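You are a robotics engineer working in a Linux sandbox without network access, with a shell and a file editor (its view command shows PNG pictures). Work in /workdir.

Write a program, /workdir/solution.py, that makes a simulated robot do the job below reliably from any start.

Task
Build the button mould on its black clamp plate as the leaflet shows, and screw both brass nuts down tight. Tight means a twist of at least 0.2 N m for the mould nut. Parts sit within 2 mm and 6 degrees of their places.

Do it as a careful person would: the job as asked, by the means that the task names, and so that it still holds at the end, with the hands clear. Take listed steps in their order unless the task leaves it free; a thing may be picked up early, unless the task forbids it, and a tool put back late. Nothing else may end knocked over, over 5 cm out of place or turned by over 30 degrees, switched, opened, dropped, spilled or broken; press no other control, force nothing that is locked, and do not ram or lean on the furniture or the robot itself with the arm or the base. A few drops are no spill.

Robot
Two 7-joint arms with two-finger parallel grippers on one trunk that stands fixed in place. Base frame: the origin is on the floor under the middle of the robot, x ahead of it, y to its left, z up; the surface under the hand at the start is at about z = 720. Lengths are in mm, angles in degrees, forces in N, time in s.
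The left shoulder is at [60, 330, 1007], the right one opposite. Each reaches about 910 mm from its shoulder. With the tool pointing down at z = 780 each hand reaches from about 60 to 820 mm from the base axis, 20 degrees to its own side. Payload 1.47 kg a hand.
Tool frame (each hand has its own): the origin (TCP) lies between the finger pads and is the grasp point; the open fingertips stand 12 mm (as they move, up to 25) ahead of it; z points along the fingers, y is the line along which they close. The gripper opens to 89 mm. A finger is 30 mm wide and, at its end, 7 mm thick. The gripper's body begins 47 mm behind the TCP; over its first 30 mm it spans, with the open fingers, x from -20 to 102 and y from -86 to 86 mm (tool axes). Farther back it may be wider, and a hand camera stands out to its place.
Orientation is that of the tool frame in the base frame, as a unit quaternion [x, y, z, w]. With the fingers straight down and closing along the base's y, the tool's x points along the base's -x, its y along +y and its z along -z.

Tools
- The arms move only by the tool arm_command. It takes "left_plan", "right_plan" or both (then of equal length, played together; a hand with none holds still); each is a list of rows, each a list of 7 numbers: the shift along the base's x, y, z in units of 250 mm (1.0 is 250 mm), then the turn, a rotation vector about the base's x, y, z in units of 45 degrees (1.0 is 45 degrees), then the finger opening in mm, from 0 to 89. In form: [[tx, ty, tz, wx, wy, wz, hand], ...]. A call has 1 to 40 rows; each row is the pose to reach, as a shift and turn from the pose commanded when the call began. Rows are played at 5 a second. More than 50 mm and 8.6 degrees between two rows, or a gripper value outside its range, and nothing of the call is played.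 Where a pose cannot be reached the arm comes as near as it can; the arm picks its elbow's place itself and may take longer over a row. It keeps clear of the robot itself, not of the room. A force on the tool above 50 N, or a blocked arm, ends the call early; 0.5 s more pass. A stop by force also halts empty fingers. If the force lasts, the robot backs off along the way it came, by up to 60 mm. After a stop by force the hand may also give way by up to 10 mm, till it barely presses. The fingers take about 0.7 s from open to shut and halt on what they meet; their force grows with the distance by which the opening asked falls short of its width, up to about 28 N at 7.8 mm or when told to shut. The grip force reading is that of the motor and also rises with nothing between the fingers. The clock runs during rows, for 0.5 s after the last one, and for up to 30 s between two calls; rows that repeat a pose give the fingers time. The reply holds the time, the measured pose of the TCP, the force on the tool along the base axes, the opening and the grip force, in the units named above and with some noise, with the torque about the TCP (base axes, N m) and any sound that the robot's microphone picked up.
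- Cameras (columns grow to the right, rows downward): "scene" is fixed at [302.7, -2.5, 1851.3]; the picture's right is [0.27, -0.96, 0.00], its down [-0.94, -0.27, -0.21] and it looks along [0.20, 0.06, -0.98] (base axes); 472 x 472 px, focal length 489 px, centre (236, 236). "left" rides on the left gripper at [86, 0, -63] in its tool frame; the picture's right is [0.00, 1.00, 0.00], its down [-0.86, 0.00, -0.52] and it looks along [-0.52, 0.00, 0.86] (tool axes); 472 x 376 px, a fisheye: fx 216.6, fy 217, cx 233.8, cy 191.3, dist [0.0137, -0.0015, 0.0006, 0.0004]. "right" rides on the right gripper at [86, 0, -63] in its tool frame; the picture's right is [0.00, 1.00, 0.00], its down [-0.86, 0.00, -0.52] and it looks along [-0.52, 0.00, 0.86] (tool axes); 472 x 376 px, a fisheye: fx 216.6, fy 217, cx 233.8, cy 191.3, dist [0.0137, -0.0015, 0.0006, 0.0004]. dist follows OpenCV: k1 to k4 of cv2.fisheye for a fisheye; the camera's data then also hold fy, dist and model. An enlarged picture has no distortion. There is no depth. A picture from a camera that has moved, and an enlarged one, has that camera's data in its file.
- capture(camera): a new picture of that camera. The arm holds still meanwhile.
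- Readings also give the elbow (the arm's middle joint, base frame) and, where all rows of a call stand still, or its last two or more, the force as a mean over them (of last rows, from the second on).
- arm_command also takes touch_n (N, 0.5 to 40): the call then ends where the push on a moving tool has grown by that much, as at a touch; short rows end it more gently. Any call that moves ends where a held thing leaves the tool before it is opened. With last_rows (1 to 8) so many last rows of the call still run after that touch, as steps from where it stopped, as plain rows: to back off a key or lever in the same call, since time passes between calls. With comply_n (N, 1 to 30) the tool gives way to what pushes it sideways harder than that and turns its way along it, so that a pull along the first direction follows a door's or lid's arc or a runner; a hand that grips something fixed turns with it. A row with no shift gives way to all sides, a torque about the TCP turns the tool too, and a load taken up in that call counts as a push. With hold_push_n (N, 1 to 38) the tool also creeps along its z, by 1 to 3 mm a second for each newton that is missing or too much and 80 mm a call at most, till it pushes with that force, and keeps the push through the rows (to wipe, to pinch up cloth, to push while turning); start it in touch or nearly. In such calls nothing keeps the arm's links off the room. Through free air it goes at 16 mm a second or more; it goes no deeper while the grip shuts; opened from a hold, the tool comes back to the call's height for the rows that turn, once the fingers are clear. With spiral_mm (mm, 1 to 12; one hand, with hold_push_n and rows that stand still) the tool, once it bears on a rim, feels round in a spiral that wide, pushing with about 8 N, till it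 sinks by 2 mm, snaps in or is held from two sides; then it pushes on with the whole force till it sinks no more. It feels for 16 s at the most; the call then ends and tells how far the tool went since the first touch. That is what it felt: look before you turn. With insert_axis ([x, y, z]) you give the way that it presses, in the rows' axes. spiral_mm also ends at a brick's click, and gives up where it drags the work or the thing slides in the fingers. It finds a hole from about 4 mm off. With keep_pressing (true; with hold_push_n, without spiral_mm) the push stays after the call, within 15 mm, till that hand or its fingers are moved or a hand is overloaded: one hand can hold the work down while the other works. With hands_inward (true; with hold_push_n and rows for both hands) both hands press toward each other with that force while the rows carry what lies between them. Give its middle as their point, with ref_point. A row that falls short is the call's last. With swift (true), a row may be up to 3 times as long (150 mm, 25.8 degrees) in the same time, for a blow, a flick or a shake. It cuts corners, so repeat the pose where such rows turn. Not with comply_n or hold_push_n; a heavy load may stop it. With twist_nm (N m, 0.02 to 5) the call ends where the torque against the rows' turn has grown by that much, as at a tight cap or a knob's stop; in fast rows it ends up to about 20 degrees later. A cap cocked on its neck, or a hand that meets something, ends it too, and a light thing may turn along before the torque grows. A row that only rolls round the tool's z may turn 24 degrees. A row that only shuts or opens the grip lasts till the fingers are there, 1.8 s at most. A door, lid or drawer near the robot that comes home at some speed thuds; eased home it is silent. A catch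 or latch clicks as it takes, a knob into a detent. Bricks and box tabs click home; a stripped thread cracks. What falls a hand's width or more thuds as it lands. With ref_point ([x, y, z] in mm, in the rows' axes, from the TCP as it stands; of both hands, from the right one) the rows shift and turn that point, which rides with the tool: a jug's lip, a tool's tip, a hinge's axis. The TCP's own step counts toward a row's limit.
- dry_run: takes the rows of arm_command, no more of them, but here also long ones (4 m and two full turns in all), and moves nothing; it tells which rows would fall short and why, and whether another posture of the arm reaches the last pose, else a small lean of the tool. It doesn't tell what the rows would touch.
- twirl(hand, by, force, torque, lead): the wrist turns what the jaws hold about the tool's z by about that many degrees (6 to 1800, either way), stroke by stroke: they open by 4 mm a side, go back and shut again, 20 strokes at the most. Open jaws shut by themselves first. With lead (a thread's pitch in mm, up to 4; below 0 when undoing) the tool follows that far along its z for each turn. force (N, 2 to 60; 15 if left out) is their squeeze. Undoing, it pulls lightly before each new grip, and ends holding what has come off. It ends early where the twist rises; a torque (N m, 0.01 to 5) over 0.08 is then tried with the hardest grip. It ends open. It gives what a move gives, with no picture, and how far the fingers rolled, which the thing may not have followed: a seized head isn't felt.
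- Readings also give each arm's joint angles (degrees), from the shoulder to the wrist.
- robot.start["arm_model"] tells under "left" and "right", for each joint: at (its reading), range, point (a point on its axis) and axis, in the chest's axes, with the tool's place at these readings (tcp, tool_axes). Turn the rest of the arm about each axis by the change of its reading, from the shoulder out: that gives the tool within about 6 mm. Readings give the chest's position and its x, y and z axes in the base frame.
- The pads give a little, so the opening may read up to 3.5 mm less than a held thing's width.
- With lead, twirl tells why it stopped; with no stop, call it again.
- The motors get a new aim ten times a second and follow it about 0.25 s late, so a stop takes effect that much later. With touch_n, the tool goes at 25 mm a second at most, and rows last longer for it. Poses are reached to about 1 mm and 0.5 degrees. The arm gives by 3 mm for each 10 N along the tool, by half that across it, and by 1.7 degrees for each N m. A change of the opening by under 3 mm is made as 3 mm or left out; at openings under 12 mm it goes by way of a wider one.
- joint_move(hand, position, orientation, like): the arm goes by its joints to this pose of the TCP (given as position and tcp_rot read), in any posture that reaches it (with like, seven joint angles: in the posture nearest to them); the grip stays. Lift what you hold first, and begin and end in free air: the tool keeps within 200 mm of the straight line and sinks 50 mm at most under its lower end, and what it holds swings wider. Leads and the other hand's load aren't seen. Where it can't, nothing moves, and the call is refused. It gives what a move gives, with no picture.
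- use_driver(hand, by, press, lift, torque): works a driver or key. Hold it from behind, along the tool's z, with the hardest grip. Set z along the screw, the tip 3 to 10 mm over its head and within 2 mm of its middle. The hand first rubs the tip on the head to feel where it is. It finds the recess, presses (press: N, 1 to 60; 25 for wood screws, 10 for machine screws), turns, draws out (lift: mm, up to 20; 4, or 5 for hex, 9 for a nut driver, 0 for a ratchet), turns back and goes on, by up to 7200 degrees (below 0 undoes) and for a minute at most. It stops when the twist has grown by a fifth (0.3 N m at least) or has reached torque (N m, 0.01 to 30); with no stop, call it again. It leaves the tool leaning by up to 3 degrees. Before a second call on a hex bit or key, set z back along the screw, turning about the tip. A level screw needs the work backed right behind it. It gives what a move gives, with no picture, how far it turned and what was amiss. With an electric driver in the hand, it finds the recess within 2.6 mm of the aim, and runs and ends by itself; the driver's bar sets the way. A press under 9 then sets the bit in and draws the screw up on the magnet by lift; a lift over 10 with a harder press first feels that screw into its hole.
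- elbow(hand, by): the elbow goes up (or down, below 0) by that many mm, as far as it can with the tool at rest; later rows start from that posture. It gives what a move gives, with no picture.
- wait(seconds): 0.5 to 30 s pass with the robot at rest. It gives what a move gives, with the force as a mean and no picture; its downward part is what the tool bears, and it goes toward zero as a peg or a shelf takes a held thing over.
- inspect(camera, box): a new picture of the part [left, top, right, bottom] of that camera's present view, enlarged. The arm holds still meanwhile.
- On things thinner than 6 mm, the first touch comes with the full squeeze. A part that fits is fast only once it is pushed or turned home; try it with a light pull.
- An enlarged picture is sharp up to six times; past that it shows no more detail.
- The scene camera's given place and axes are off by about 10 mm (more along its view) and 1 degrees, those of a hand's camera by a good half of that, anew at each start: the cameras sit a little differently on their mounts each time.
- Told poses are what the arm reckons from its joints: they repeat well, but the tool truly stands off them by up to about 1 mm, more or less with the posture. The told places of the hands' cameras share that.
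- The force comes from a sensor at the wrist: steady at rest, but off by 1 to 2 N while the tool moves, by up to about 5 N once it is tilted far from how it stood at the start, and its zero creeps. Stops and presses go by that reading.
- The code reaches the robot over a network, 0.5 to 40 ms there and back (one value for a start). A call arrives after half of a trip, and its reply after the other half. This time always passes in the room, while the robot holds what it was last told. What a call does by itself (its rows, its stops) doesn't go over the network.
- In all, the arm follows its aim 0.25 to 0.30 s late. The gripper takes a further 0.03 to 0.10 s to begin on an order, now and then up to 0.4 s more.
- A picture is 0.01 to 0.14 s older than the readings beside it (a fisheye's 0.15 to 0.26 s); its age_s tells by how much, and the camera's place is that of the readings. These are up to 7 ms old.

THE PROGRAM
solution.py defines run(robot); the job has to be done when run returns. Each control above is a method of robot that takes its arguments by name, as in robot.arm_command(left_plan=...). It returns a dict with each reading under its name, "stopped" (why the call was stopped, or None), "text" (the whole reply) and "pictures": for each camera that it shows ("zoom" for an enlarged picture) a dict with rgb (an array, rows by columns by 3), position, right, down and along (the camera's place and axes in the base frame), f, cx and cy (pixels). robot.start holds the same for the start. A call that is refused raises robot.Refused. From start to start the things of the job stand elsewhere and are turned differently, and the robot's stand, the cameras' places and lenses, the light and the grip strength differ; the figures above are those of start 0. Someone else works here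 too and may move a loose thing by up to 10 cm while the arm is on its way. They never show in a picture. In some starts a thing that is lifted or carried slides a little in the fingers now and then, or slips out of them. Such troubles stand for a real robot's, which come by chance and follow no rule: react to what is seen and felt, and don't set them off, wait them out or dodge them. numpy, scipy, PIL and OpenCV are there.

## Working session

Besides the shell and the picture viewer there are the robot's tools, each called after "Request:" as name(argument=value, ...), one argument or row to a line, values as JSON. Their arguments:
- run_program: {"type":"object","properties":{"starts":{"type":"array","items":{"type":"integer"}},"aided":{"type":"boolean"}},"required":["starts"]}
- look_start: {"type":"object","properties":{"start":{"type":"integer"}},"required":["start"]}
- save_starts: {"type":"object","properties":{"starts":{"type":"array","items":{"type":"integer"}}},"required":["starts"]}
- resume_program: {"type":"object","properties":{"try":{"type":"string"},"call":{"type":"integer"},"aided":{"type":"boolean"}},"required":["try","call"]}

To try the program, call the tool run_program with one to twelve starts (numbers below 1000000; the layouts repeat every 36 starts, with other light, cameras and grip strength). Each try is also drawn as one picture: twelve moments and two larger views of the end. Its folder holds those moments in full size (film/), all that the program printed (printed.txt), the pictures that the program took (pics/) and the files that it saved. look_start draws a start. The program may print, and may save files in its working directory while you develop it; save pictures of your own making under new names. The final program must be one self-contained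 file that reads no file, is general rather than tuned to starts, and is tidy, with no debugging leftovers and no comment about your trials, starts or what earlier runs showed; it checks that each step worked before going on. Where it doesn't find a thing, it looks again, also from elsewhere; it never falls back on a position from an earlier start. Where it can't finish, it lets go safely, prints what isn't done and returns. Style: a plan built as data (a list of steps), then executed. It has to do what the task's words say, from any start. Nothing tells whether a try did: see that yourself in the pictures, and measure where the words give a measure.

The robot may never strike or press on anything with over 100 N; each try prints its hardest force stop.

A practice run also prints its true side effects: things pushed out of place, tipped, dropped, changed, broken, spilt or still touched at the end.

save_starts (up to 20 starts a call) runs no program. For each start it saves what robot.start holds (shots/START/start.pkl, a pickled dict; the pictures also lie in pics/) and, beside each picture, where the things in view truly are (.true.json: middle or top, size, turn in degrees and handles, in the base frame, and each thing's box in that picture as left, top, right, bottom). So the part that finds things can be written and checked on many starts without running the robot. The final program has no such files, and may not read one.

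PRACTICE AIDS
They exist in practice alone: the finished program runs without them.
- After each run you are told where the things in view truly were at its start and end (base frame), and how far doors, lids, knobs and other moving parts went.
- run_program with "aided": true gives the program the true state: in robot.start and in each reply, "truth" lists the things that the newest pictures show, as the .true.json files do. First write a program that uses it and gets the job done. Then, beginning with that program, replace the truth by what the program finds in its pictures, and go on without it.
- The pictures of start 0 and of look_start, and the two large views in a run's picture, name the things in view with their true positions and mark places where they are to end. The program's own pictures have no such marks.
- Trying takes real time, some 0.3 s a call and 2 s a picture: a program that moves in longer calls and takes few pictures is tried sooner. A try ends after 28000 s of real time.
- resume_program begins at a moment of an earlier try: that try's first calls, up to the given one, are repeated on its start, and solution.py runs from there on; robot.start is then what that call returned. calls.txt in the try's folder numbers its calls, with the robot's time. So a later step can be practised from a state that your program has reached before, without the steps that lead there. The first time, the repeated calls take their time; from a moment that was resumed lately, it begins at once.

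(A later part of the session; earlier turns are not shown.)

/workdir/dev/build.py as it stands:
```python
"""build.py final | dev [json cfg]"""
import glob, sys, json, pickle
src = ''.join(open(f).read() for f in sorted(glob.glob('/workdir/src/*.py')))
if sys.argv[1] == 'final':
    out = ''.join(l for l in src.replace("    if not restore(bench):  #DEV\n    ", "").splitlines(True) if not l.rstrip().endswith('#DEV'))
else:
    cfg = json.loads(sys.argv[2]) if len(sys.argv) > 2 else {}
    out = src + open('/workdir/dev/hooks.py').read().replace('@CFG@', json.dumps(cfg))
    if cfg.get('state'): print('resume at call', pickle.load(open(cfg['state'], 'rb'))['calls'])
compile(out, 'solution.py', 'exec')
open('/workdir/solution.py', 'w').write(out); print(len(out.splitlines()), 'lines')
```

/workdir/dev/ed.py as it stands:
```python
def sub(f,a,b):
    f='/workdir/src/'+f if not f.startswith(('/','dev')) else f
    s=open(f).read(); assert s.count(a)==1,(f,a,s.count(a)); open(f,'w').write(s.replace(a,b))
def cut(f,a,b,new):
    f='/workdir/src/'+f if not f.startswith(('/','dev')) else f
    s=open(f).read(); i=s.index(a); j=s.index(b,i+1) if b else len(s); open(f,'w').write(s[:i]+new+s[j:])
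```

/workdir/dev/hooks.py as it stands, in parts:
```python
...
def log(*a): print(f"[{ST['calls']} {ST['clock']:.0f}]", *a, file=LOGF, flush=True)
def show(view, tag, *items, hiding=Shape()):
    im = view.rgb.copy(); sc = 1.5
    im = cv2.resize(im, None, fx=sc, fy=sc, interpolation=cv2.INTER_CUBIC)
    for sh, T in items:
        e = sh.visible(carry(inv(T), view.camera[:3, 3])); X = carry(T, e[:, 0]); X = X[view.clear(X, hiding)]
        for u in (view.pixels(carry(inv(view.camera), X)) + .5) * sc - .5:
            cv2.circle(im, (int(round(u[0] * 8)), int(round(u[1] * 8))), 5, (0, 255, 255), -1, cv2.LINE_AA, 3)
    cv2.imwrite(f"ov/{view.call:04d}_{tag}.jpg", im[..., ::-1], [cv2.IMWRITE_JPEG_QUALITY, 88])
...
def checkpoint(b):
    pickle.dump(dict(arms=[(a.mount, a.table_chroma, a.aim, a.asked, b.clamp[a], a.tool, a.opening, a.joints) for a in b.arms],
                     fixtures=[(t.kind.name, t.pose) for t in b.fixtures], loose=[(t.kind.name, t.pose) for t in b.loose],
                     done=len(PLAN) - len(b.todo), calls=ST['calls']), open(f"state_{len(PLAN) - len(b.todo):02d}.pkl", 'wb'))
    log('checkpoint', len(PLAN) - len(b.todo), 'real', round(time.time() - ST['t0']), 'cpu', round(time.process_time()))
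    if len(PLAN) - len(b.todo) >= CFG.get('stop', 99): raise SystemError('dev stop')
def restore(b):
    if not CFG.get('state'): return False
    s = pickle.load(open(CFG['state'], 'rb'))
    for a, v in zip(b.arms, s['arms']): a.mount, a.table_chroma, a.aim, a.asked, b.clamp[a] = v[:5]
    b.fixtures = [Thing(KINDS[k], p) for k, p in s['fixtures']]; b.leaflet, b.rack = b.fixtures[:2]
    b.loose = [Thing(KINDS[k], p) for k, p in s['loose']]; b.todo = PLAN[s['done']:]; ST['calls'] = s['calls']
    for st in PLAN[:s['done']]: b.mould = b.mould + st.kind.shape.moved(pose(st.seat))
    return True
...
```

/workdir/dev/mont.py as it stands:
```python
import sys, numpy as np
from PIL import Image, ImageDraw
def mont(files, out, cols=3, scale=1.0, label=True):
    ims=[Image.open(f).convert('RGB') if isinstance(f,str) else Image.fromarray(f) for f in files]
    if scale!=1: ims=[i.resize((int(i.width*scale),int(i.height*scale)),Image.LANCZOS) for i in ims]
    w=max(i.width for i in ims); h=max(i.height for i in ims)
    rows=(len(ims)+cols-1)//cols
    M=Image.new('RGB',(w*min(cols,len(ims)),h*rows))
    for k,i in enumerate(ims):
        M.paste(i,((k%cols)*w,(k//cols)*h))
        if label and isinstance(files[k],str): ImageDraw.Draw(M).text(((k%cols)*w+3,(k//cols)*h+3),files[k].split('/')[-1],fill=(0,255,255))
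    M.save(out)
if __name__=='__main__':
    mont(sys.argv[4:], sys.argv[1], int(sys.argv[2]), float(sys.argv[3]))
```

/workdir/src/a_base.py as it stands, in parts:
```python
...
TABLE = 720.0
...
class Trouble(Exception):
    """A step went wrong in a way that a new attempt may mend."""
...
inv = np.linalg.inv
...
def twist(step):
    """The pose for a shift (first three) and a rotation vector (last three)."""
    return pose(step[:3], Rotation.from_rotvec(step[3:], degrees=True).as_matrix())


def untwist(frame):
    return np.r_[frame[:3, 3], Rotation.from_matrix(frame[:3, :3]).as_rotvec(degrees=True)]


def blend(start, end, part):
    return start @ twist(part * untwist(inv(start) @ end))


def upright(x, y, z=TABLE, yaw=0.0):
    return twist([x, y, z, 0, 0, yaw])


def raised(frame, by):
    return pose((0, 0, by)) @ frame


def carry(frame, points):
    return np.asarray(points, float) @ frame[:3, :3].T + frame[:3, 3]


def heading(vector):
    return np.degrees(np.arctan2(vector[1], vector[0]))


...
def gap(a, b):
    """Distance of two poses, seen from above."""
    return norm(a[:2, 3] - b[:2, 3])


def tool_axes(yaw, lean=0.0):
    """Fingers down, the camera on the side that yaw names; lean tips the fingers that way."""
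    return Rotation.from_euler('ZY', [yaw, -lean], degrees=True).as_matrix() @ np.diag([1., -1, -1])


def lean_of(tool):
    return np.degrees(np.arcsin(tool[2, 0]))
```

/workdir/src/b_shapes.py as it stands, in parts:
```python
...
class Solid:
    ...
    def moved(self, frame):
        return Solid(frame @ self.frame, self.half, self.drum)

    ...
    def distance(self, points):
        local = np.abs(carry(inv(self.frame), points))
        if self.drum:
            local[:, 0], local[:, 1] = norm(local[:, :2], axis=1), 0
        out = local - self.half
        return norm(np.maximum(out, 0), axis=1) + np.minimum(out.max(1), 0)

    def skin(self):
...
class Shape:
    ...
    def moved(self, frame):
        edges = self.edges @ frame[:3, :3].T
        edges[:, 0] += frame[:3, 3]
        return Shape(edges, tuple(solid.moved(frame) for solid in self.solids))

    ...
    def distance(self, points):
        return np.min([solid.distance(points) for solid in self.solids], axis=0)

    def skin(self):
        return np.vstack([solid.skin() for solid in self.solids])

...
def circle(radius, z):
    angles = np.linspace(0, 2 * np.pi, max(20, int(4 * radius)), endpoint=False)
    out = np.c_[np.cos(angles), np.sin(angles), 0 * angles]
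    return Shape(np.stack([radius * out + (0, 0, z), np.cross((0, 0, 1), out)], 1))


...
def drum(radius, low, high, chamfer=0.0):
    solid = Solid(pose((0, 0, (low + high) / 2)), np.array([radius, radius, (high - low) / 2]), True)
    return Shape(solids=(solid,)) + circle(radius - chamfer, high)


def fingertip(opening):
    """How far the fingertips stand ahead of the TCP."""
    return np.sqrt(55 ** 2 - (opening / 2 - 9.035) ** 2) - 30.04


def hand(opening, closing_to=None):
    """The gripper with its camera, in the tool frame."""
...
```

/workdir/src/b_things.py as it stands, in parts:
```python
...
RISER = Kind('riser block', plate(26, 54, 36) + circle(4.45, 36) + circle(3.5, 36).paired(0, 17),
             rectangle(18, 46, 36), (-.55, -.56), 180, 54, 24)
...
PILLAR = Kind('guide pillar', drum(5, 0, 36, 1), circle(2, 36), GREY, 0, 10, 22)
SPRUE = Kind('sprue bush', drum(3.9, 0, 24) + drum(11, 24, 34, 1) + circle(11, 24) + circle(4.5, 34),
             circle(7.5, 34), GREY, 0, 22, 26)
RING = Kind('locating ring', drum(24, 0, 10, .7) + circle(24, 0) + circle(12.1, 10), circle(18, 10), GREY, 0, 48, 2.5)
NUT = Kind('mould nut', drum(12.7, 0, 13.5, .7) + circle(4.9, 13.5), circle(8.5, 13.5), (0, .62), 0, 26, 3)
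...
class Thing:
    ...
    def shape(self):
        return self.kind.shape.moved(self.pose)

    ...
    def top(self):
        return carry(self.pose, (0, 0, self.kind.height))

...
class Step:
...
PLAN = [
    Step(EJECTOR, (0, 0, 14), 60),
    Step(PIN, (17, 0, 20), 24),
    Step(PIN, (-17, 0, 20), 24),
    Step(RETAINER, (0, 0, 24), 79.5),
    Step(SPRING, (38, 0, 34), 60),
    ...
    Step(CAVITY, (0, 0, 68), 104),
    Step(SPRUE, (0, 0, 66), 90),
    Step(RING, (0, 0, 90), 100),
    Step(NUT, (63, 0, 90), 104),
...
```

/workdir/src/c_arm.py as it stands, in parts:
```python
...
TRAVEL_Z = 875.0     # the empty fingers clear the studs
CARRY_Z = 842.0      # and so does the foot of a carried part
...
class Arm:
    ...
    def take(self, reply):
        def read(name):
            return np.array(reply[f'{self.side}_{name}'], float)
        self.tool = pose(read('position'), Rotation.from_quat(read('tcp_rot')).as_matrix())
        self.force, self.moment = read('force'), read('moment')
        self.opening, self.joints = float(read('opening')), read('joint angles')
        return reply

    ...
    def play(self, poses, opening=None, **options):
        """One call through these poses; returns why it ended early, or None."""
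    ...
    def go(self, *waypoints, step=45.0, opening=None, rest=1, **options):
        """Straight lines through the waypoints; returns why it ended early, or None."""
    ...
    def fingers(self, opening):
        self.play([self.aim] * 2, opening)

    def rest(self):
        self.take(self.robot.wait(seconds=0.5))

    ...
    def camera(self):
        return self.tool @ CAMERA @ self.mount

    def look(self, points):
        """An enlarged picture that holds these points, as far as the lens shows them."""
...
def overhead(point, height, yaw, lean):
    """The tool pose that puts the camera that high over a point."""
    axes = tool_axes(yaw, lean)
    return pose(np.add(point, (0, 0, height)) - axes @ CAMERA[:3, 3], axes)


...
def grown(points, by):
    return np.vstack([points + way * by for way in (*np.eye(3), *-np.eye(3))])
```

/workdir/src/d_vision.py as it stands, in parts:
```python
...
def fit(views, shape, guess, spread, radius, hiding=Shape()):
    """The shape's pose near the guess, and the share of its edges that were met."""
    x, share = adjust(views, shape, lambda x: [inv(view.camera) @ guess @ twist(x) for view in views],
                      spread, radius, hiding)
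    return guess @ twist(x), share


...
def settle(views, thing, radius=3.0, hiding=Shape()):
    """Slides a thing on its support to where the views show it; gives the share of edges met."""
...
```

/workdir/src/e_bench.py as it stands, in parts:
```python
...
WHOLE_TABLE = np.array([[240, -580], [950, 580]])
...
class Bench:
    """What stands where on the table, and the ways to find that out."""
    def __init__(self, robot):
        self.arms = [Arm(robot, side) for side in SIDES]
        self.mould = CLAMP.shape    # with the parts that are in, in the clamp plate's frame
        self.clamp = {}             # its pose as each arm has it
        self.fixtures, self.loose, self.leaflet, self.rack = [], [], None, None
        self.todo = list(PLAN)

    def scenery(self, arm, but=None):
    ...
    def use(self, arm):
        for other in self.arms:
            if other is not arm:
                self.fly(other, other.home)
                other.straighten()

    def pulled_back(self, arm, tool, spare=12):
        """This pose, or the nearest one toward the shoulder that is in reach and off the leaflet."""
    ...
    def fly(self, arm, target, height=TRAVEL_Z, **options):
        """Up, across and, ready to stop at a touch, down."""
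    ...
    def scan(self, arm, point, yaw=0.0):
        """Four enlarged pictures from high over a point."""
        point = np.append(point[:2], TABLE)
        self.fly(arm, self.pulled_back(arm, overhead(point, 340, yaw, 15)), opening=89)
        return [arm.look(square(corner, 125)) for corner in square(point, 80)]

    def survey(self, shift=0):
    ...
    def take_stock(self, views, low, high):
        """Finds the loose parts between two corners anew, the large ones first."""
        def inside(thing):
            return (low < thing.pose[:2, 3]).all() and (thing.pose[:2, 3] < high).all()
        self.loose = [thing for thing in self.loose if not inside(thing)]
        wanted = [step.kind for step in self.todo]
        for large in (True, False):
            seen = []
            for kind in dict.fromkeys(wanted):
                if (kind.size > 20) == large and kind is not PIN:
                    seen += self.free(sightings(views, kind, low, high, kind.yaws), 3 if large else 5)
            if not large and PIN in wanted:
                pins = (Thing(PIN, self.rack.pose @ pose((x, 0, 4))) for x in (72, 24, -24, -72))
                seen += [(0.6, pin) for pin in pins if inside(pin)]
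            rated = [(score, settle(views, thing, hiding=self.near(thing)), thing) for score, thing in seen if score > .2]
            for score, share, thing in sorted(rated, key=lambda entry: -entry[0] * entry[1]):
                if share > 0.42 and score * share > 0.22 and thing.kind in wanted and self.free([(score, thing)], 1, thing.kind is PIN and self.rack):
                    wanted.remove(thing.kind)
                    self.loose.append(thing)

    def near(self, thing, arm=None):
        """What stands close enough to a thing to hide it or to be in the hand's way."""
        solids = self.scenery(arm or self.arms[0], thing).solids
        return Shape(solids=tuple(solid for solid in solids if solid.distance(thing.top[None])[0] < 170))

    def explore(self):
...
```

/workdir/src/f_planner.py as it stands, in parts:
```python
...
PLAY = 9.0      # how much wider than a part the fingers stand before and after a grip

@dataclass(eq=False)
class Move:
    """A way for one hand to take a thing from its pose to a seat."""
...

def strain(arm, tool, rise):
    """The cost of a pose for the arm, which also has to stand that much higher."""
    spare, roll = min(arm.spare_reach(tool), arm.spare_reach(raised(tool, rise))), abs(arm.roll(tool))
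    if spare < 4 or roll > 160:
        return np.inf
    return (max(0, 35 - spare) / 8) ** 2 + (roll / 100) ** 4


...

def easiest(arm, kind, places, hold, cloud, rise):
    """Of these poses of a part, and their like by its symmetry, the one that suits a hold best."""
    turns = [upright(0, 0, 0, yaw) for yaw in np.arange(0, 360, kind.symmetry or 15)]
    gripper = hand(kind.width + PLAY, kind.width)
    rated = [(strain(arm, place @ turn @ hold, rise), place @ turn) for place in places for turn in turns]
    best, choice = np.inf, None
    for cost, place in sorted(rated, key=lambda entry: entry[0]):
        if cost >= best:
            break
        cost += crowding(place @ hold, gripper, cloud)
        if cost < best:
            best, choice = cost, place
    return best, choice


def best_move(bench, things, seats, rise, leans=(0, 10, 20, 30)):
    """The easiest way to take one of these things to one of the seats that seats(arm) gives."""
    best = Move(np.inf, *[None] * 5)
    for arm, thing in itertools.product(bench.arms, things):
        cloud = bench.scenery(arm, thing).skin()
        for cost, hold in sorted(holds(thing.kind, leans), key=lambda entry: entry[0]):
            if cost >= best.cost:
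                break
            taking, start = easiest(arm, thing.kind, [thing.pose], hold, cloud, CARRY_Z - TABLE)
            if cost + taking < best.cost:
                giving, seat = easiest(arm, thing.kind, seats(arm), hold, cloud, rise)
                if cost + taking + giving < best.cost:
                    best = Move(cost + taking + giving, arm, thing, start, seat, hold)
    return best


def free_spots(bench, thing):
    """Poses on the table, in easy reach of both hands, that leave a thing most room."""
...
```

```bash
cd /workdir/runs/013_start1; cut -c1-420 log.txt | grep -v '^  \|^Trace'
```

```text
[262 0] checkpoint 10 real 41 cpu 0
[262 0] STEP core insert (-17, 0, 60) left 2.8 [678.28  57.34   0.  ] lean 0 hold [ 6.    0.   35.46] yaw at seat -60
[264 420]   overhead [ 0.08 -0.33  0.    0.    0.    0.  ] 1.0
[267 426]   hover [-0.95 -0.02  0.    0.    0.    0.  ] 0.96
[268 429]   at grip [-0.11 -0.41  0.16  0.11 -0.11 -0.11] [ 0.2 -0.2  0.5]
[269 430]   shut 17.6 [ 0.79  0.29 -0.64  0.11  0.   -0.11] [0.9 0.4 0.9] [-0.06  0.05  0.  ]
[270 430]   in hand [-0.07 -0.31  0.    0.    0.    0.  ] 0.83
[272 432]   lifted 17.6 [ 0.1  0.1 -0.1] [-0.01  0.    0.  ]
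[275 438]   in hand [-0.03 -0.   -0.01  0.   -0.15  0.  ] 0.88
[276 438]   mould [-0.01 -0.23  0.38 -0.17  0.1   0.  ] 0.88 at point [-0.01  0.13  0.41]
[278 444]     down [ 0.03  0.26 -0.44] [0.3 0.2 0.6] [ 0.   -0.01  0.01] True
[282 448]   check [-0.05  0.   -0.29  0.03 -0.27 -0.  ] 0.98 0.95
[282 448] checkpoint 11 real 64 cpu 2
[282 448] STEP guide pillar (49, 16, 54) left 7.4 [536.75 283.28   0.  ] lean 20 hold [-8.49  0.   50.45] yaw at seat 30
[284 452]   overhead [-0.11  0.05  0.    0.    0.    0.  ] 1.0
[287 459]   hover [-0.15 -0.02  0.    0.    0.    0.  ] 1.0
[288 461]   at grip [ 0.09 -0.19  0.3   0.09  0.17  0.13] [-0.1 -0.1  0.8]
[289 462]   shut 9.9 [ 0.29 -0.29  0.05 -0.36  0.04  0.05] [0.1 0.2 1.5] [-0.01 -0.02 -0.03]
[290 462]   in hand [-0.13 -0.19  0.   -0.   -0.    0.  ] 0.94
[292 465]   lifted 9.9 [-0.3  0.2  0.1] [-0.03 -0.03 -0.02]
[295 470]   in hand [-0.07  0.16  0.   -0.06 -0.22  0.  ] 0.97
[296 470]   mould [ 0.7  -0.21 -1.55 -0.02  0.2   0.12] 0.96 at point [ 0.08  0.91 -1.73]
[298 476]     down [ 0.16  0.36 -0.26] [-0.7 -0.4  1.4] [ 0.03 -0.02 -0.01] True
[302 480]   check [-0.03 -0.03  0.03  0.1  -0.02 -0.  ] 0.98 0.96
[302 480] checkpoint 12 real 88 cpu 4
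[302 480] STEP guide pillar (-49, -16, 54) left 6.9 [684.37 136.62 -15.  ] lean 10 hold [-4.31  0.   49.04] yaw at seat 45
[304 483]   overhead [-0.84 -0.14  0.    0.    0.   -0.  ] 1.0
[307 490]   hover [ 1.1   0.15  0.    0.    0.   -0.  ] 1.0
[308 492]   at grip [-0.49 -0.31  0.16 -0.19 -0.03 -0.02] [-0.3  0.3  0.4]
[309 494]   shut 9.9 [-0.46  0.   -0.14  0.28  0.03  0.02] [-0.1  0.   0.7] [ 0.   -0.02 -0.01]
[310 494]   in hand [ 0.32 -0.12  0.    0.    0.    0.  ] 1.0
[312 496]   lifted 9.9 [0.2 0.2 0.4] [-0.02  0.03 -0.01]
[315 502]   in hand [ 0.22  0.05 -0.   -0.01  0.03  0.  ] 1.0
[316 502]   mould [ 1.    0.28 -1.98  0.15 -0.16 -0.01] 0.91 at point [-0.1   0.81 -2.16]
[318 505]     down [ 0.18 -0.19 15.98] [ 0.  -0.4  0.7] [ 0.04 -0.02  0.  ] True
[319 512]     spiral stopped in row 2 (left hand): it sank and bears again, or is
[319 512]     felt [1.78 0.21 1.58] [-0.3  0.7  0.9] [ 0.   -0.04 -0.01]
[323 516]   check [-0.22 -0.    0.02 -0.01 -0.18 -0.  ] 0.89 0.98
[323 516] checkpoint 13 real 121 cpu 5
[323 516] STEP cavity plate (0, 0, 68) left 1.5 [387.53  59.06 -82.11] lean 0 hold [ 0.    0.   27.94] yaw at seat -90
[325 520]   overhead [-0.78 -0.71  0.    0.    0.   -0.17] 0.7
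[328 527]   hover [ 0.55 -0.02  0.    0.    0.   -0.34] 0.54
[329 530]   at grip [ 0.39  0.12 -0.46  0.01 -0.16 -0.16] [ 0.2 -0.2  0.1]
[330 532]   shut 54.1 [ 0.37  0.22 -0.46  0.    0.   -0.16] [ 0.4 -0.4  0.2] [0.13 0.11 0.02]
[331 532]   in hand [ 0.42  0.23  0.   -0.    0.   -0.17] 0.51
[333 534]   lifted 54.1 [ 0.  -0.1 -4.1] [ 0.01 -0.01 -0.01]
[336 538]   in hand [-0.34 -0.37 -1.58  0.12 -0.06  0.43] 0.95
[337 538]   mould [ 0.  0.  0.  0.  0. -0.] 0.0 at point [0. 0. 0.]
[339 542]     down [-0.29 -0.14 31.95] [ 0.  -0.4 -4.5] [ 0.06  0.03 -0.02] True
[340 547]     spiral stopped in row 2 (left hand): it sank and bears again, or is
[340 547]     felt [-1.09  0.46 -2.35] [ 0.2  0.  -1.9] [-0.1  -0.04  0.  ]
[344 551]   check [ 0.02 -0.07 -0.3  -0.07  0.28  0.11] 0.94 1.0
[344 551] checkpoint 14 real 154 cpu 6
[344 551] STEP sprue bush (0, 0, 66) right 4.9 [ 567.53 -247.81   15.  ] lean 10 hold [ 1.67  0.   53.15] yaw at seat 45
[348 560]   overhead [-0.59  0.56  0.    0.    0.    0.  ] 1.0
[351 566]   hover [ 0.34 -0.03  0.    0.    0.    0.  ] 0.82
[352 568]   at grip [-0.26  0.32  0.01 -0.07  0.4  -0.35] [0.3 0.1 0. ]
[353 569]   shut 21.6 [-0.28  0.41  0.   -0.08  0.4  -0.24] [0.2 0.2 0.1] [-0.04  0.03 -0.01]
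[354 569]   in hand [ 0.14 -0.5  -0.    0.   -0.    0.  ] 0.82
[356 571]   lifted 21.6 [ 0.1  0.2 -0.5] [-0.05  0.01 -0.02]
[359 576]   in hand [ 0.15  0.04 -0.    0.05 -0.21 -0.  ] 0.83
[360 576]   mould [-0.25  0.12 -0.42 -0.06  0.07 -0.06] 0.82 at point [-0.21 -0.14 -0.42]
[362 583]     down [0.78 0.26 3.27] [0.4 0.3 0.4] [-0.05  0.   -0.01] True
[363 590]     spiral stopped in row 2 (right hand): it sank and bears again, or i
[363 590]     felt [0.98 2.06 3.17] [-0.4 -1.2  1.7] [-0.07  0.04  0.  ]
[364 592]     down [1.48 1.96 3.17] [ 0.4 -0.2  0.4] [-0.05  0.05 -0.01] True
[365 598]     spiral stopped in row 2 (right hand): it sank and bears again, or i
[365 598]     felt [-0.02 -0.34  3.37] [0.  0.7 1.1] [-0.04  0.05 -0.01]
[366 600]     down [ 0.18 -0.34  3.37] [0.2 0.5 0.6] [-0.05  0.04 -0.01] True
[367 616]     spiral stopped in row 2 (right hand): it sank and bears again, or i
[367 616]     felt [-0.92 -0.14  3.37] [1.3 0.4 1.2] [-0.09  0.03  0.  ]
[368 618]     down [-0.92  0.06  3.37] [0.7 0.5 0.9] [-0.08  0.03 -0.01] True
[369 635]     spiral chest axes: [[1.0, -0.0001, 0.0001], [0.0001, 1.0, -0.0001],
[369 635]     felt [ 1.08 -0.64  3.07] [0.6 1.5 5.1] [-0.1   0.01 -0.02]
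[369 635] NOT DOWN 3.0690724915697274
[373 640]   check [-0.68 -0.23  0.95  0.24 -0.09  0.  ] 0.83 0.85
[373 640] checkpoint 15 real 340 cpu 7
[373 640] STEP locating ring (0, 0, 90) right 5.2 [ 701.83 -138.79   15.  ] lean 10 hold [ 2.03  0.   27.64] yaw at seat 45
[375 643]   overhead [-0.14 -0.24  0.    0.    0.    0.  ] 1.0
[378 650]   hover [-0.36  0.54  0.    0.    0.    0.  ] 0.08
[378 650] TROUBLE the locating ring has moved
[422 678] stock 3 of 3 [('leaflet', 824, 97, -89), ('pin rack', 737, 110, 90), ('wooden block', 736, -39, 0), ('locating ring', 669, -179, 0), ('mould nut', 625, -77, 0), ('mould nut', 460, -256, 0)]
[422 678] STEP locating ring (0, 0, 90) right 5.2 [ 668.9  -178.61   15.  ] lean 10 hold [ 2.03  0.   27.64] yaw at seat 45
[424 683]   overhead [-0.87 -0.02  0.    0.    0.    0.  ] 1.0
[427 690]   hover [-0.22  0.14  0.    0.    0.    0.  ] 0.95
[428 692]   at grip [-0.01 -0.04  0.24 -0.14 -0.07 -0.12] [0.3 0.2 0.2]
[429 694]   shut 47.2 [-0.08 -0.16  0.23 -0.03 -0.06 -0.11] [0.3 0.3 0.3] [-0.06  0.03 -0.02]
[430 694]   in hand [ 0.34  0.13  0.   -0.    0.    0.  ] 0.88
[432 696]   lifted 47.2 [ 0.2  0.4 -0.9] [-0.09  0.02 -0.02]
[435 700]   in hand [-0.1  -0.01 -0.02 -0.02 -0.54  0.  ] 0.9
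[436 700]   mould [-0.19  0.25 -1.62 -0.01 -0.07 -0.01] 0.78 at point [-0.27 -0.32 -1.62]
[438 705]     down [ 0.3  -0.22  2.02] [0.5 0.3 0.7] [-0.06  0.05 -0.02] True
[439 712]     spiral stopped in row 2 (right hand): it sank and bears again, or i
[439 712]     felt [0.5  2.58 1.22] [0.6 0.2 1.6] [-0.12  0.02 -0.01]
[443 716]   check [ 0.43  0.01  0.61  0.15  0.1  -0.  ] 0.86 0.95
[443 716] checkpoint 16 real 425 cpu 10
[443 716] STEP mould nut (63, 0, 90) left 6.1 [625.18 -76.93 -30.  ] lean 0 hold [ 0.    0.   27.82] yaw at seat -30
[447 726]   overhead [-0.94 -0.96  0.    0.    0.    0.  ] 1.0
[450 733]   hover [-0.35 -0.23  0.    0.    0.    0.  ] 0.97
[451 735]   at grip [ 0.23 -0.27  0.12 -0.25 -0.05 -0.2 ] [-0.1  0.1  0.4]
[452 736]   shut 25.9 [ 0.27 -0.4   0.02 -0.14 -0.08 -0.2 ] [0.  0.3 0.5] [ 0.   -0.03 -0.01]
[453 736]   in hand [ 0.23  0.32 -0.   -0.   -0.   -0.  ] 1.0
[455 739]   lifted 25.9 [-0.2  0.  -0.4] [ 0.   -0.02 -0.01]
[458 743]   in hand [ 0.04 -0.01 -0.   -0.   -0.13  0.  ] 1.0
[459 743]   mould [ 0.4  -0.04 -0.91 -0.13  0.75  0.11] 0.91 at point [-0.33  1.75 -1.74]
[461 747]     down [-0.27 -1.37  9.12] [-0.8 -2.3  0.4] [-0.05 -0.01 -0.02] True
[462 808]   twirl chest axes: [[1.0, 0.0, 0.0], [0.0, 1.0, 0.0], [0.0, 0.0, 1.0]]
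fingers rolled: 1080.0
strokes: 7 None [610.7 163.  840.7] [ 0.  -0.2  0.2] [ 0.03 -0.01 -0.01] 38.7
[463 868]   twirl chest axes: [[1.0, 0.0, 0.0], [0.0, 1.0, 0.0], [0.0, 0.0, 1.0]]
fingers rolled: 890.0
strokes: 6 None [611.3 162.8 837.3] [-0.5  0.4  0.2] [-0.06 -0.08 -0.01] 38.7
[464 940]   twirl chest axes: [[1.0, 0.0, 0.0], [0.0, 1.0, 0.0], [0.0, 0.0, 1.0]]
fingers rolled: 592.0
strokes: 8 None [611.4 162.7 837. ] [-0.4  0.   0.4] [-0.01 -0.07 -0.01] 39.7
[468 944]   check [ 0.25 -0.18  0.25  0.08 -0.19 -0.  ] 0.96 0.96
[468 944] checkpoint 17 real 616 cpu 11
[468 944] STEP mould nut (-63, 0, 90) right 1.9 [ 460.1  -255.92   15.  ] lean 0 hold [ 0.    0.   27.82] yaw at seat 30
[471 950]   overhead [0.05 0.3  0.   0.   0.   0.  ] 1.0
[474 957]   hover [0.78 0.34 0.   0.   0.   0.  ] 0.83
[475 959]   at grip [ 0.66 -0.33 -0.28  0.1   0.13 -0.06] [0.1 0.3 0. ]
[476 960]   shut 25.6 [ 0.56 -0.35 -0.28  0.11  0.01 -0.06] [-0.1  0.6 -0.1] [-0.1  0.   0. ]
[477 960]   in hand [ 0.06  0.39  0.   -0.    0.    0.  ] 0.97
[479 962]   lifted 25.6 [ 0.1  0.4 -0.5] [-0.09  0.   -0.01]
[482 967]   in hand [ 0.09  0.   -0.01  0.01 -0.51  0.  ] 0.91
[483 967]   mould [ 0.23  0.26 -0.57 -0.27  0.31 -0.  ] 0.88 at point [-0.76  0.79 -0.23]
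[485 971]     down [ 0.91 -0.54  7.84] [ 1.3 -0.8  2.7] [-0.09  0.03  0.  ] False
[486 1033]   twirl chest axes: [[1.0, 0.0, 0.0], [0.0, 1.0, 0.0], [0.0, 0.0, 1.0]]
fingers rolled: 1060.0
strokes: 7 None [611.   37.4 842.7] [ 0.4  0.3 -0.1] [-0.09  0.06 -0.01] 38.4
[487 1093]   twirl chest axes: [[1.0, 0.0, 0.0], [0.0, 1.0, 0.0], [0.0, 0.0, 1.0]]
fingers rolled: 900.0
strokes: 6 None [610.9  37.  840.5] [0.1 0.3 0. ] [-0.07  0.01  0.  ] 38.4
[488 1137]     !stopped twirl the twist at the wrist rose to the torque asked for
[488 1137]   twirl chest axes: [[1.0, 0.0, 0.0], [0.0, 1.0, 0.0], [0.0, 0.0, 1.0]]
fingers rolled: 206.0
strokes: 5
stopped: the twist at the wrist rose to the torque asked for the twist at the wrist rose to the torque asked for [610.7  37.1 839.2] [0.2 0.5 0.2] [-0.1   0.01 -0.01] 38.1
[492 1141]   check [ 0.09 -0.05  0.05 -0.12 -0.13  0.  ] 0.93 0.99
[493 1145] end real 766 cpu 12
```

```bash
cd /workdir; python dev/mont.py /tmp/m.jpg 3 0.8 runs/013_start1/ov/{0328_hover,0336_hand,0359_hand,0373_check,0459_mould,0492_check}.jpg; grep -A30 '^464 twirl' runs/013_start1/raw.txt | grep -v '^right\|chest' | head -20
```

```text
464 twirl clock: 939.9
left_position: [611.4, 162.7, 837.0]
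left_tcp_rot: [0.995, -0.105, -0.002, -0.003]
left_force: [-0.4, 0.0, 0.4]
left_mean force: [-0.33, 0.1, 0.17]
left_moment: [-0.01, -0.07, -0.01]
left_opening: 39.7
left_gripper_force: 0.1
left_joint angles: [12.1, 28.7, 5.6, 100.3, -3.8, 51.5, 7.4]
left_elbow: [241.2, 286.1, 1238.9]
fingers rolled: 592.0
strokes: 8
465 arm_command clock: 941.1
left_position: [611.4, 162.7, 837.0]
left_tcp_rot: [0.995, -0.105, -0.002, -0.003]
left_force: [-0.3, 0.2, 0.4]
left_mean force: [-0.33, 0.12, 0.16]
left_moment: [-0.03, -0.05, -0.01]
left_opening: 34.4
left_gripper_force: 0.0
```

View /tmp/m.jpg

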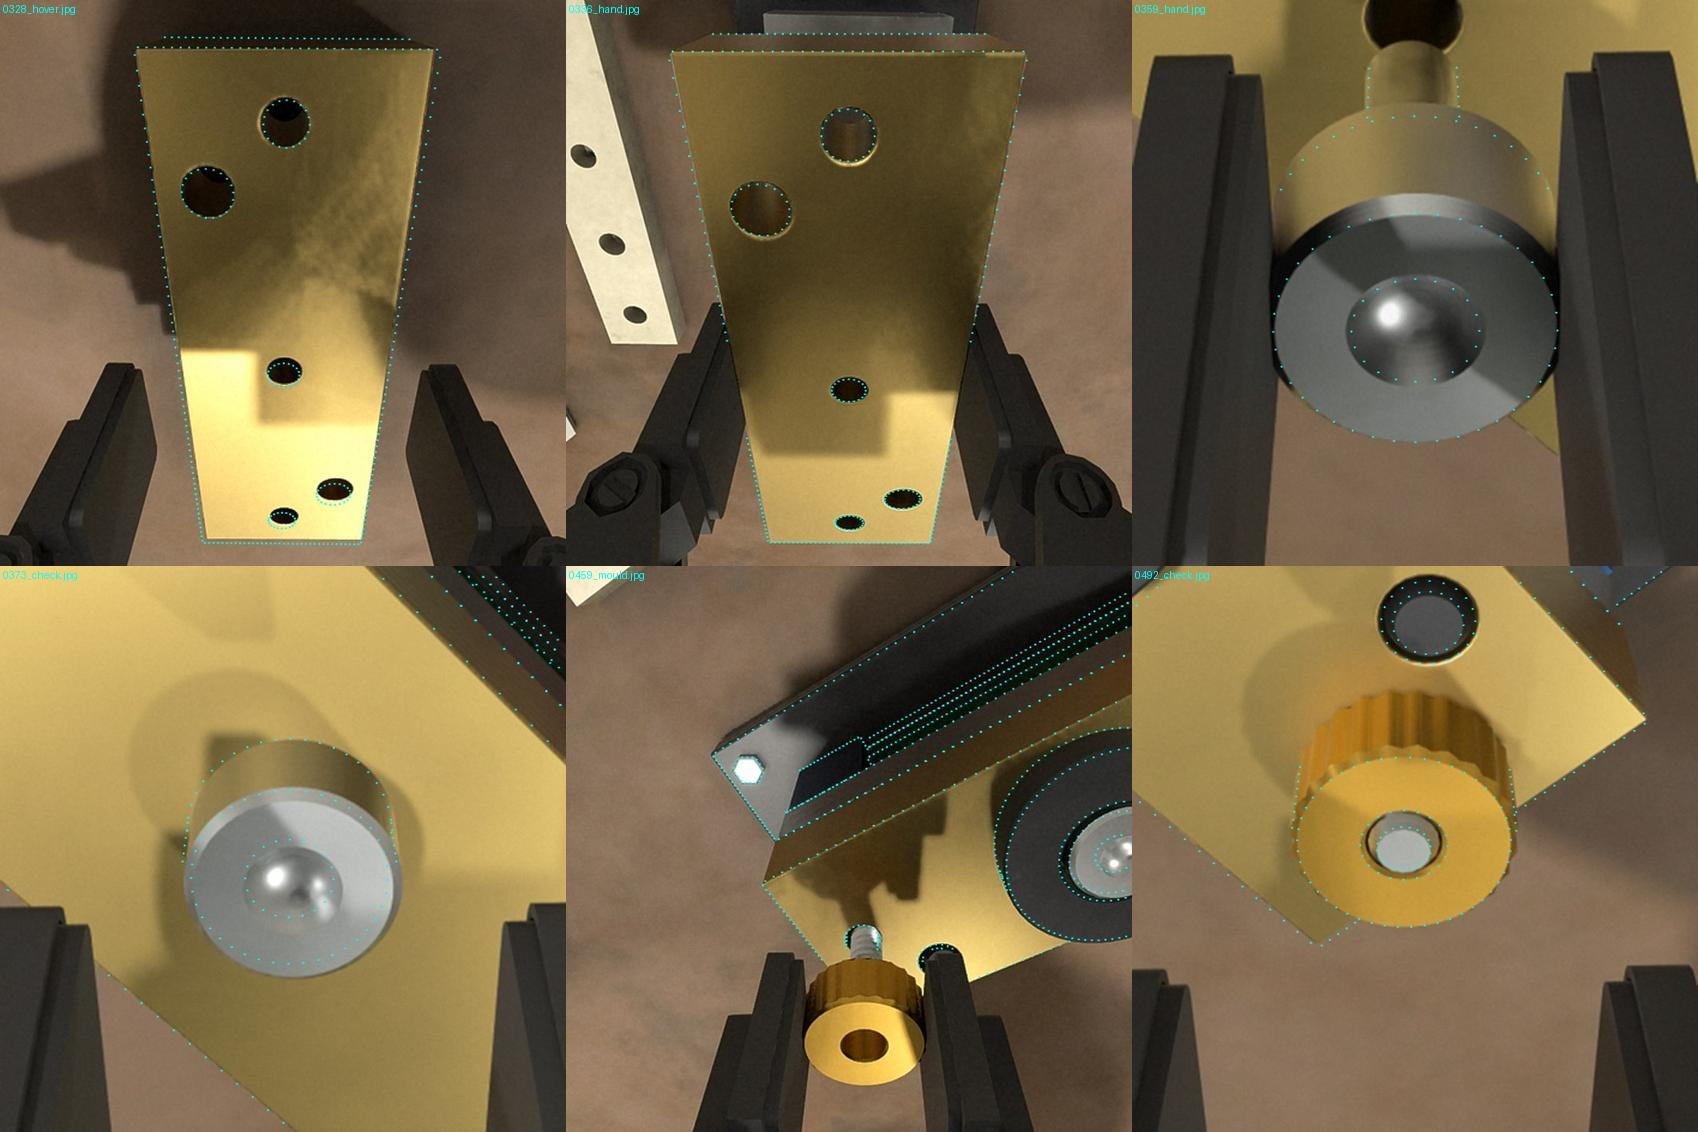

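```bash
cd /workdir; cat > src/g_skills.py <<'EOF'


# ------------------------------------------------------------------------------------ skills

TIGHT, AIMED_TWIST, PITCH = 0.24, 0.3, 1.25


class Grip:
    """A part in the fingers."""

    def __init__(self, arm, thing):
        self.arm, self.thing, self.kind = arm, thing, thing.kind
        self.held = inv(arm.tool) @ thing.pose

    @property
    def pose(self):
        return self.arm.tool @ self.held

    def tool_for(self, place):
        return place @ inv(self.held)

    def measure(self):
        """Looks how the part sits in the fingers."""
        view = self.arm.look(grown(carry(self.pose, self.kind.shape.edges[:, 0]), 12))
        guess, turns = view.tool @ self.held, bool(self.kind.symmetry)
        found, share = fit([view], self.kind.shape, guess, [1, 1, 0, 0, 0, 2 * turns], 2)
        slid, share2 = fit([view], self.kind.shape, guess, [2, .3, 3, .3, 3, turns], 5)
        log('  in hand', untwist(inv(guess) @ found)[[0, 1, 5]], round(share, 2), 'free', untwist(inv(guess) @ slid), round(share2, 2), self.arm.opening); show(view, 'hand', (self.kind.shape, found))  #DEV
        if gap(found, guess) > 1.5 or share < 0.7 * share2:
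            log('  SLID?'); show(view, 'slid', (self.kind.shape, slid))  #DEV
            found, share = slid, share2
        if share < 0.3:
            raise Trouble(f'the {self.kind.name} is not in the fingers as it should be')
        self.held = inv(view.tool) @ found


def look_down(bench, arm, thing, tool, height=TRAVEL_Z, margin=20, **options):
    """A view from straight above a thing, with the hand turned as in that pose."""
    yaw = heading(tool[:, 0])
    above = overhead(thing.top + carry(upright(0, 0, 0, yaw), (thing.kind.size / 3, 0, 0)), 0, yaw, lean_of(tool))
    above[2, 3] = max(height, thing.top[2] + 60)
    bench.fly(arm, bench.pulled_back(arm, above), height, rest=3, **options)
    return arm.look(grown(thing.shape.edges[:, 0], margin))


def fetch(bench, move):
    """Finds a part exactly, takes it and lifts it."""
    arm, thing, kind = move.arm, move.thing, move.thing.kind
    bench.use(arm)
    thing.pose, near = move.start, bench.near(thing, arm)
    view = look_down(bench, arm, thing, thing.pose @ move.hold, opening=89)
    share = settle([view], thing, 4, near)
    log('  overhead', untwist(inv(move.start) @ thing.pose)[[0, 1, 5]], round(share, 2)); show(view, 'over', (kind.shape, thing.pose)); v1 = view  #DEV
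    if share < 0.45:
        raise Trouble(f'the {kind.name} is not where it was')
    first = thing.pose
    bench.fly(arm, raised(first @ move.hold, kind.height - kind.tips + 10), opening=move.width + PLAY)
    view = arm.look(grown(thing.shape.edges[:, 0], 8))
    share = settle([view], thing, 2, near)
    j, js = fit([v1, view], kind.shape, first, [2, 2, 2, 0, 0, bool(kind.symmetry)], 2, near)  #DEV
    log('  hover', untwist(inv(first) @ thing.pose)[[0, 1, 5]], round(share, 2), 'joint', untwist(inv(first) @ j)[:3], round(js, 2)); show(view, 'hover', (kind.shape, thing.pose))  #DEV
    if share < 0.35 or gap(first, thing.pose) > 3:
        raise Trouble(f'the {kind.name} has moved')
    tool = thing.pose @ move.hold
    ray = thing.top - view.camera[:3, 3]
    ray /= ray[2]
    thing.pose = pose(ray * ((first - thing.pose)[:2, 3] @ ray[:2]) / (ray @ ray)) @ thing.pose
    if arm.go(tool, step=3, touch_n=4):
        log('  TOUCH at grip', untwist(inv(tool) @ arm.tool), arm.force)  #DEV
        arm.move(raised(arm.aim, 1.5))
        if arm.tool[2, 3] > tool[2, 3] + 3.5:
            raise Trouble(f'something is in the way of the fingers at the {kind.name}')
    arm.fingers(0)
    log('  shut', arm.opening, untwist(inv(tool) @ arm.tool), arm.force, arm.moment)  #DEV
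    if not -4.5 < arm.opening - move.width < 2:
        raise Trouble(f'the fingers missed the {kind.name}')
    bench.grip = Grip(arm, thing)
    bench.loose.remove(thing)
    bench.grip.measure()
    arm.move(raised(arm.aim, 15), step=5, rest=0)
    return bench.grip


def carrying_height(grip, place):
    return CARRY_Z + grip.tool_for(place)[2, 3] - place[2, 3]


def bring(bench, grip, place):
    """Carries a part over everything and down to a pose, and looks how it then sits."""
    bench.fly(grip.arm, grip.tool_for(place), carrying_height(grip, place), rest=3)
    grip.measure()


def feel_round(arm):
    """Searches for the hole with a light push, and follows it down."""
    reply = arm.take(arm.robot.arm_command(**{f'{arm.side}_plan': [[0, 0, 0, 0, 0, 0, arm.asked]] * 2},
                                           hold_push_n=6, spiral_mm=3, insert_axis=[0, 0, -1]))
    log('    spiral', str(reply['stopped'])[30:90])  #DEV
    arm.aim = arm.tool


def lower(arm, tool, enough=2.0):
    """Goes down to a pose, feeling round where the part catches; gives the height that is left."""
    for _ in range(3):
        stopped = arm.go(raised(arm.aim, tool[2, 3] - 3 - arm.aim[2, 3]), step=1.3, touch_n=6, rest=0)
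        log('    down', (arm.tool - tool)[:3, 3], arm.force, arm.moment, bool(stopped))  #DEV
        if arm.tool[2, 3] - tool[2, 3] < enough:
            break
        feel_round(arm)
        log('    felt', (arm.tool - tool)[:3, 3], arm.force, arm.moment)  #DEV
        if arm.tool[2, 3] - tool[2, 3] < enough:
            break
    return arm.tool[2, 3] - tool[2, 3]


def let_go(bench):
    """Opens the fingers and lifts them off the part."""
    grip, bench.grip = bench.grip, None
    arm, kind = grip.arm, grip.kind
    grip.thing.pose = grip.pose
    arm.fingers(arm.opening + PLAY if arm.opening > arm.asked + 3 else arm.opening)
    arm.move(raised(arm.aim, kind.height - kind.tips + 10), step=6, rest=3)


def set_down(bench, grip, spot):
    bring(bench, grip, raised(spot, 10))
    tool = grip.tool_for(spot)
    grip.arm.go(raised(tool, 5))
    grip.arm.go(raised(tool, -4), step=1.3, touch_n=3, rest=0)
    log('    set down', (grip.arm.tool - tool)[:3, 3], grip.arm.force)  #DEV
    let_go(bench)
    grip.thing.pose = upright(*grip.thing.pose[:2, 3], yaw=heading(grip.thing.pose[:, 0]))
    bench.loose.append(grip.thing)


def insert(bench, grip, step, seat):
    """Lowers a held part to its seat, or a nut onto its thread."""
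    arm, kind = grip.arm, grip.kind
    rise, clamp = step.entry - step.seat[2], bench.clamp[arm]
    place = clamp @ seat
    view = look_down(bench, arm, Thing(kind, place), grip.tool_for(place), carrying_height(grip, place), 40)
    hiding = kind.shape.moved(grip.pose)
    found, share = fit([view], bench.mould, clamp, [1, 1, 0, 0, 0, .3], 2.5, hiding)
    log('  mould', untwist(inv(clamp) @ found)[[0, 1, 5]], round(share, 2), 'at point', (found @ seat - place)[:2, 3]); show(view, 'mould', (bench.mould, found), hiding=hiding)  #DEV
    if share > 0.5:
        place = blend(place, found @ seat, 0.6)
    bring(bench, grip, raised(place, rise + 8))
    tool = grip.tool_for(place)
    arm.move(raised(tool, rise + 4))
    if lower(arm, tool, rise - 3 if kind is NUT else 2) > (rise - 3 if kind is NUT else 2):
        raise Trouble(f'the {kind.name} does not go in')


def twist_of(arm):
    """Turns the nut between the open fingers as hard as they can; gives the twist that it bears."""
    start = arm.aim
    arm.fingers(0)
    idle = arm.moment[2]
    stopped = arm.go(start @ twist([0, 0, 0, 0, 0, 15]), step=1, twist_nm=AIMED_TWIST, rest=0) if 0 else arm.play([start @ twist([0, 0, 0, 0, 0, 2 * i]) for i in range(1, 21)], twist_nm=AIMED_TWIST)
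    borne = arm.moment[2] - idle
    log('  twist', idle, arm.moment, arm.force, untwist(inv(start) @ arm.tool), stopped)  #DEV
    arm.fingers(NUT.width + PLAY)
    arm.move(start)
    return borne


def screw_down(arm):
    for _ in range(6):
        reply = arm.take(arm.robot.twirl(hand=arm.side, by=1800, force=15, torque=0.07, lead=PITCH))
        log('  twirl', reply['fingers rolled'], reply['strokes'], reply['stopped'], arm.tool[:3, 3], arm.force, arm.moment, arm.opening)  #DEV
        arm.aim, arm.asked = arm.tool, arm.opening
        if reply['stopped']:
            for _ in range(4):
                if abs(twist_of(arm)) >= TIGHT:
                    return
    raise Trouble('the nut does not get tight')


def check(bench, arm, step, seat):
    """Looks from two sides where the part has come to rest."""
    thing, tool = Thing(step.kind, bench.clamp[arm] @ seat), arm.aim
    views = [arm.look(grown(thing.shape.edges[:, 0], 10)), look_down(bench, arm, thing, tool)]
    found, share = fit(views, step.kind.shape, thing.pose, [1.5, 1.5, 2, 1, 1, bool(step.kind.symmetry)], 3, bench.mould.moved(bench.clamp[arm]))
    log('  check', untwist(inv(thing.pose) @ found), round(share, 2)); show(views[0], 'check', (step.kind.shape, found), hiding=bench.mould.moved(bench.clamp[arm]))  #DEV
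    bench.mould += step.kind.shape.moved(seat)


def choose(bench, step):
    """The move that does a step, after shifting whatever has to be shifted for it."""
    for _ in range(4):
        things = [thing for thing in bench.loose if thing.kind is step.kind]
        if not things:
            raise Trouble(f'no {step.kind.name} was found')
        move = best_move(bench, things, lambda arm: [bench.clamp[arm] @ pose(step.seat)],
                         CARRY_Z - TABLE - step.seat[2], (0,) if step.kind is NUT else LEANS)
        if move.cost < 20:
            return move
        shift = min((best_shift(bench, thing) for thing in things), key=lambda move: move.cost)
        if move.cost < shift.cost + 10:
            return move
        if shift.arm is None:
            others = sorted(bench.loose, key=lambda other: other.shape.distance(things[0].shape.skin()).min())[1:3]
            shift = min((best_shift(bench, other) for other in others), key=lambda move: move.cost, default=shift)
        if shift.arm is None:
            break
        log('SHIFT', shift.thing.kind.name, shift.arm.side, round(move.cost, 1), round(shift.cost, 1), untwist(shift.start)[[0, 1, 5]], 'lean', round(lean_of(shift.hold)), 'to', untwist(shift.seat)[[0, 1, 5]])  #DEV
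        set_down(bench, fetch(bench, shift), shift.seat)
    raise Trouble(f'no hand can get at the {step.kind.name}')


def carry_out(bench, step):
    move = choose(bench, step)
    arm = move.arm
    bench.last_seen = move.thing.pose
    log('STEP', step.kind.name, step.seat, arm.side, round(move.cost, 1), untwist(move.start)[[0, 1, 5]], 'lean', round(lean_of(move.hold)), 'hold', move.hold[:3, 3], 'yaw at seat', round(heading(move.seat[:, 0])))  #DEV
    seat = inv(bench.clamp[arm]) @ move.seat
    insert(bench, fetch(bench, move), step, seat)
    if step.kind is NUT:
        screw_down(arm)
    let_go(bench)
    check(bench, arm, step, seat)


def look_again(bench):
    """Round the place of the trouble first, then over the whole table."""
    point = bench.last_seen[:2, 3]
    arm = bench.arms[int(point[1] < 0)]
    bench.use(arm)
    bench.take_stock(bench.scan(arm, point), point - 150, point + 150)
    if len(bench.loose) < len(bench.todo):
        bench.take_stock(bench.survey(), *WHOLE_TABLE)


def build(bench):
    while bench.todo:
        checkpoint(bench)  #DEV
        for attempt in range(3):
            try:
                carry_out(bench, bench.todo[0])
                break
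            except Trouble as trouble:
                log('TROUBLE', trouble)  #DEV
                if bench.grip or attempt == 2:
                    raise
                look_again(bench)
        bench.todo.pop(0)


def run(robot):
    bench = Bench(robot)
    if not restore(bench):  #DEV
        bench.explore()
    build(bench)
    bench.use(None)
EOF
python - <<'EOF'
exec(open('dev/ed.py').read())
sub('b_things.py',"drum(3.9, 0, 24) + drum(11, 24, 34, 1) + circle(11, 24) + circle(4.5, 34)","drum(3.9, 0, 22) + drum(11, 22, 34, .8) + circle(11, 22) + circle(4.8, 34)")
sub('b_things.py',"GREY, 0, 22, 26)","GREY, 0, 22, 24.5)")
sub('b_things.py',"Step(SPRUE, (0, 0, 66), 90)","Step(SPRUE, (0, 0, 68), 90)")
sub('b_things.py',"Step(RING, (0, 0, 90), 100)","Step(RING, (0, 0, 90), 102)")
sub('e_bench.py',"        self.todo = list(PLAN)\n","        self.todo, self.grip, self.last_seen = list(PLAN), None, None\n")
sub('e_bench.py',"""        wanted = [step.kind for step in self.todo]
""","""        wanted = [step.kind for step in self.todo]
        for thing in self.loose:
            wanted.remove(thing.kind)
""")
cut('f_planner.py',"@dataclass(eq=False)\nclass Move","def strain(",'''LEANS = (0, 10, 20, 30)


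@dataclass(eq=False)
class Move:
    """A way for one hand to take a thing from its pose to a seat."""
    cost: float = np.inf
    arm: Arm = None
    thing: Thing = None
    start: np.ndarray = None    # the thing's pose, turned to suit the hand as far as its shape allows
    seat: np.ndarray = None
    hold: np.ndarray = None     # the tool's pose in the thing's frame
    width: float = 0            # between the fingers


def holds(kind, leans):
    """Ways to hold a part: the cost, the tool's pose in the part's frame, and the width."""
    shifts = (0, 6) if not kind.symmetry else (0, -6, 6) if kind is RISER else (0, -6, 6, -12, 12, -20, 20)
    sides = [(0, kind.width)] + [(90, 26)] * (kind is RISER)
    for lean, shift, (yaw, width) in itertools.product(leans, shifts, sides):
        axes = tool_axes(0, lean)
        tips = np.array([shift, 0, kind.tips + 15 * axes[2, 0]])
        bite = kind.height - (kind.tips if kind.symmetry else tips[2] - shift * axes[2, 0] / axes[0, 0])
        if bite > 3.5:
            yield (lean / 8 + (shift / 8) ** 2 + 20 / bite,
                   upright(0, 0, 0, yaw) @ pose(tips - fingertip(width) * axes[:, 2], axes), width)


''')
sub('f_planner.py',"def easiest(arm, kind, places, hold, cloud, rise):","def easiest(arm, kind, places, hold, width, cloud, rise):")
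sub('f_planner.py',"hand(kind.width + PLAY, kind.width)","hand(width + PLAY, width)")
sub('f_planner.py',"rise, leans=(0, 10, 20, 30)):","rise, leans):")
sub('f_planner.py',"Move(np.inf, *[None] * 5)","Move()")
sub('f_planner.py',"for cost, hold in sorted","for cost, hold, width in sorted")
sub('f_planner.py',"[thing.pose], hold, cloud,","[thing.pose], hold, width, cloud,")
sub('f_planner.py',"seats(arm), hold, cloud, rise)","seats(arm), hold, width, cloud, rise)")
sub('f_planner.py',"arm, thing, start, seat, hold)","arm, thing, start, seat, hold, width)")
open('src/f_planner.py','a').write('''

def best_shift(bench, thing):
    """The easiest way to put a thing where there is room round it."""
    spots = free_spots(bench, thing)
    return best_move(bench, [thing], lambda arm: spots, CARRY_Z - TABLE, (*LEANS, 40, 50))
''')
cut('g_skills.py',"    stopped = arm.go(start @ twist([0, 0, 0, 0, 0, 15])","    borne =","    stopped = arm.play([start @ twist([0, 0, 0, 0, 0, 2 * i]) for i in range(1, 21)], twist_nm=AIMED_TWIST)\n")
EOF
python dev/build.py dev
```

```text
1260 lines
```

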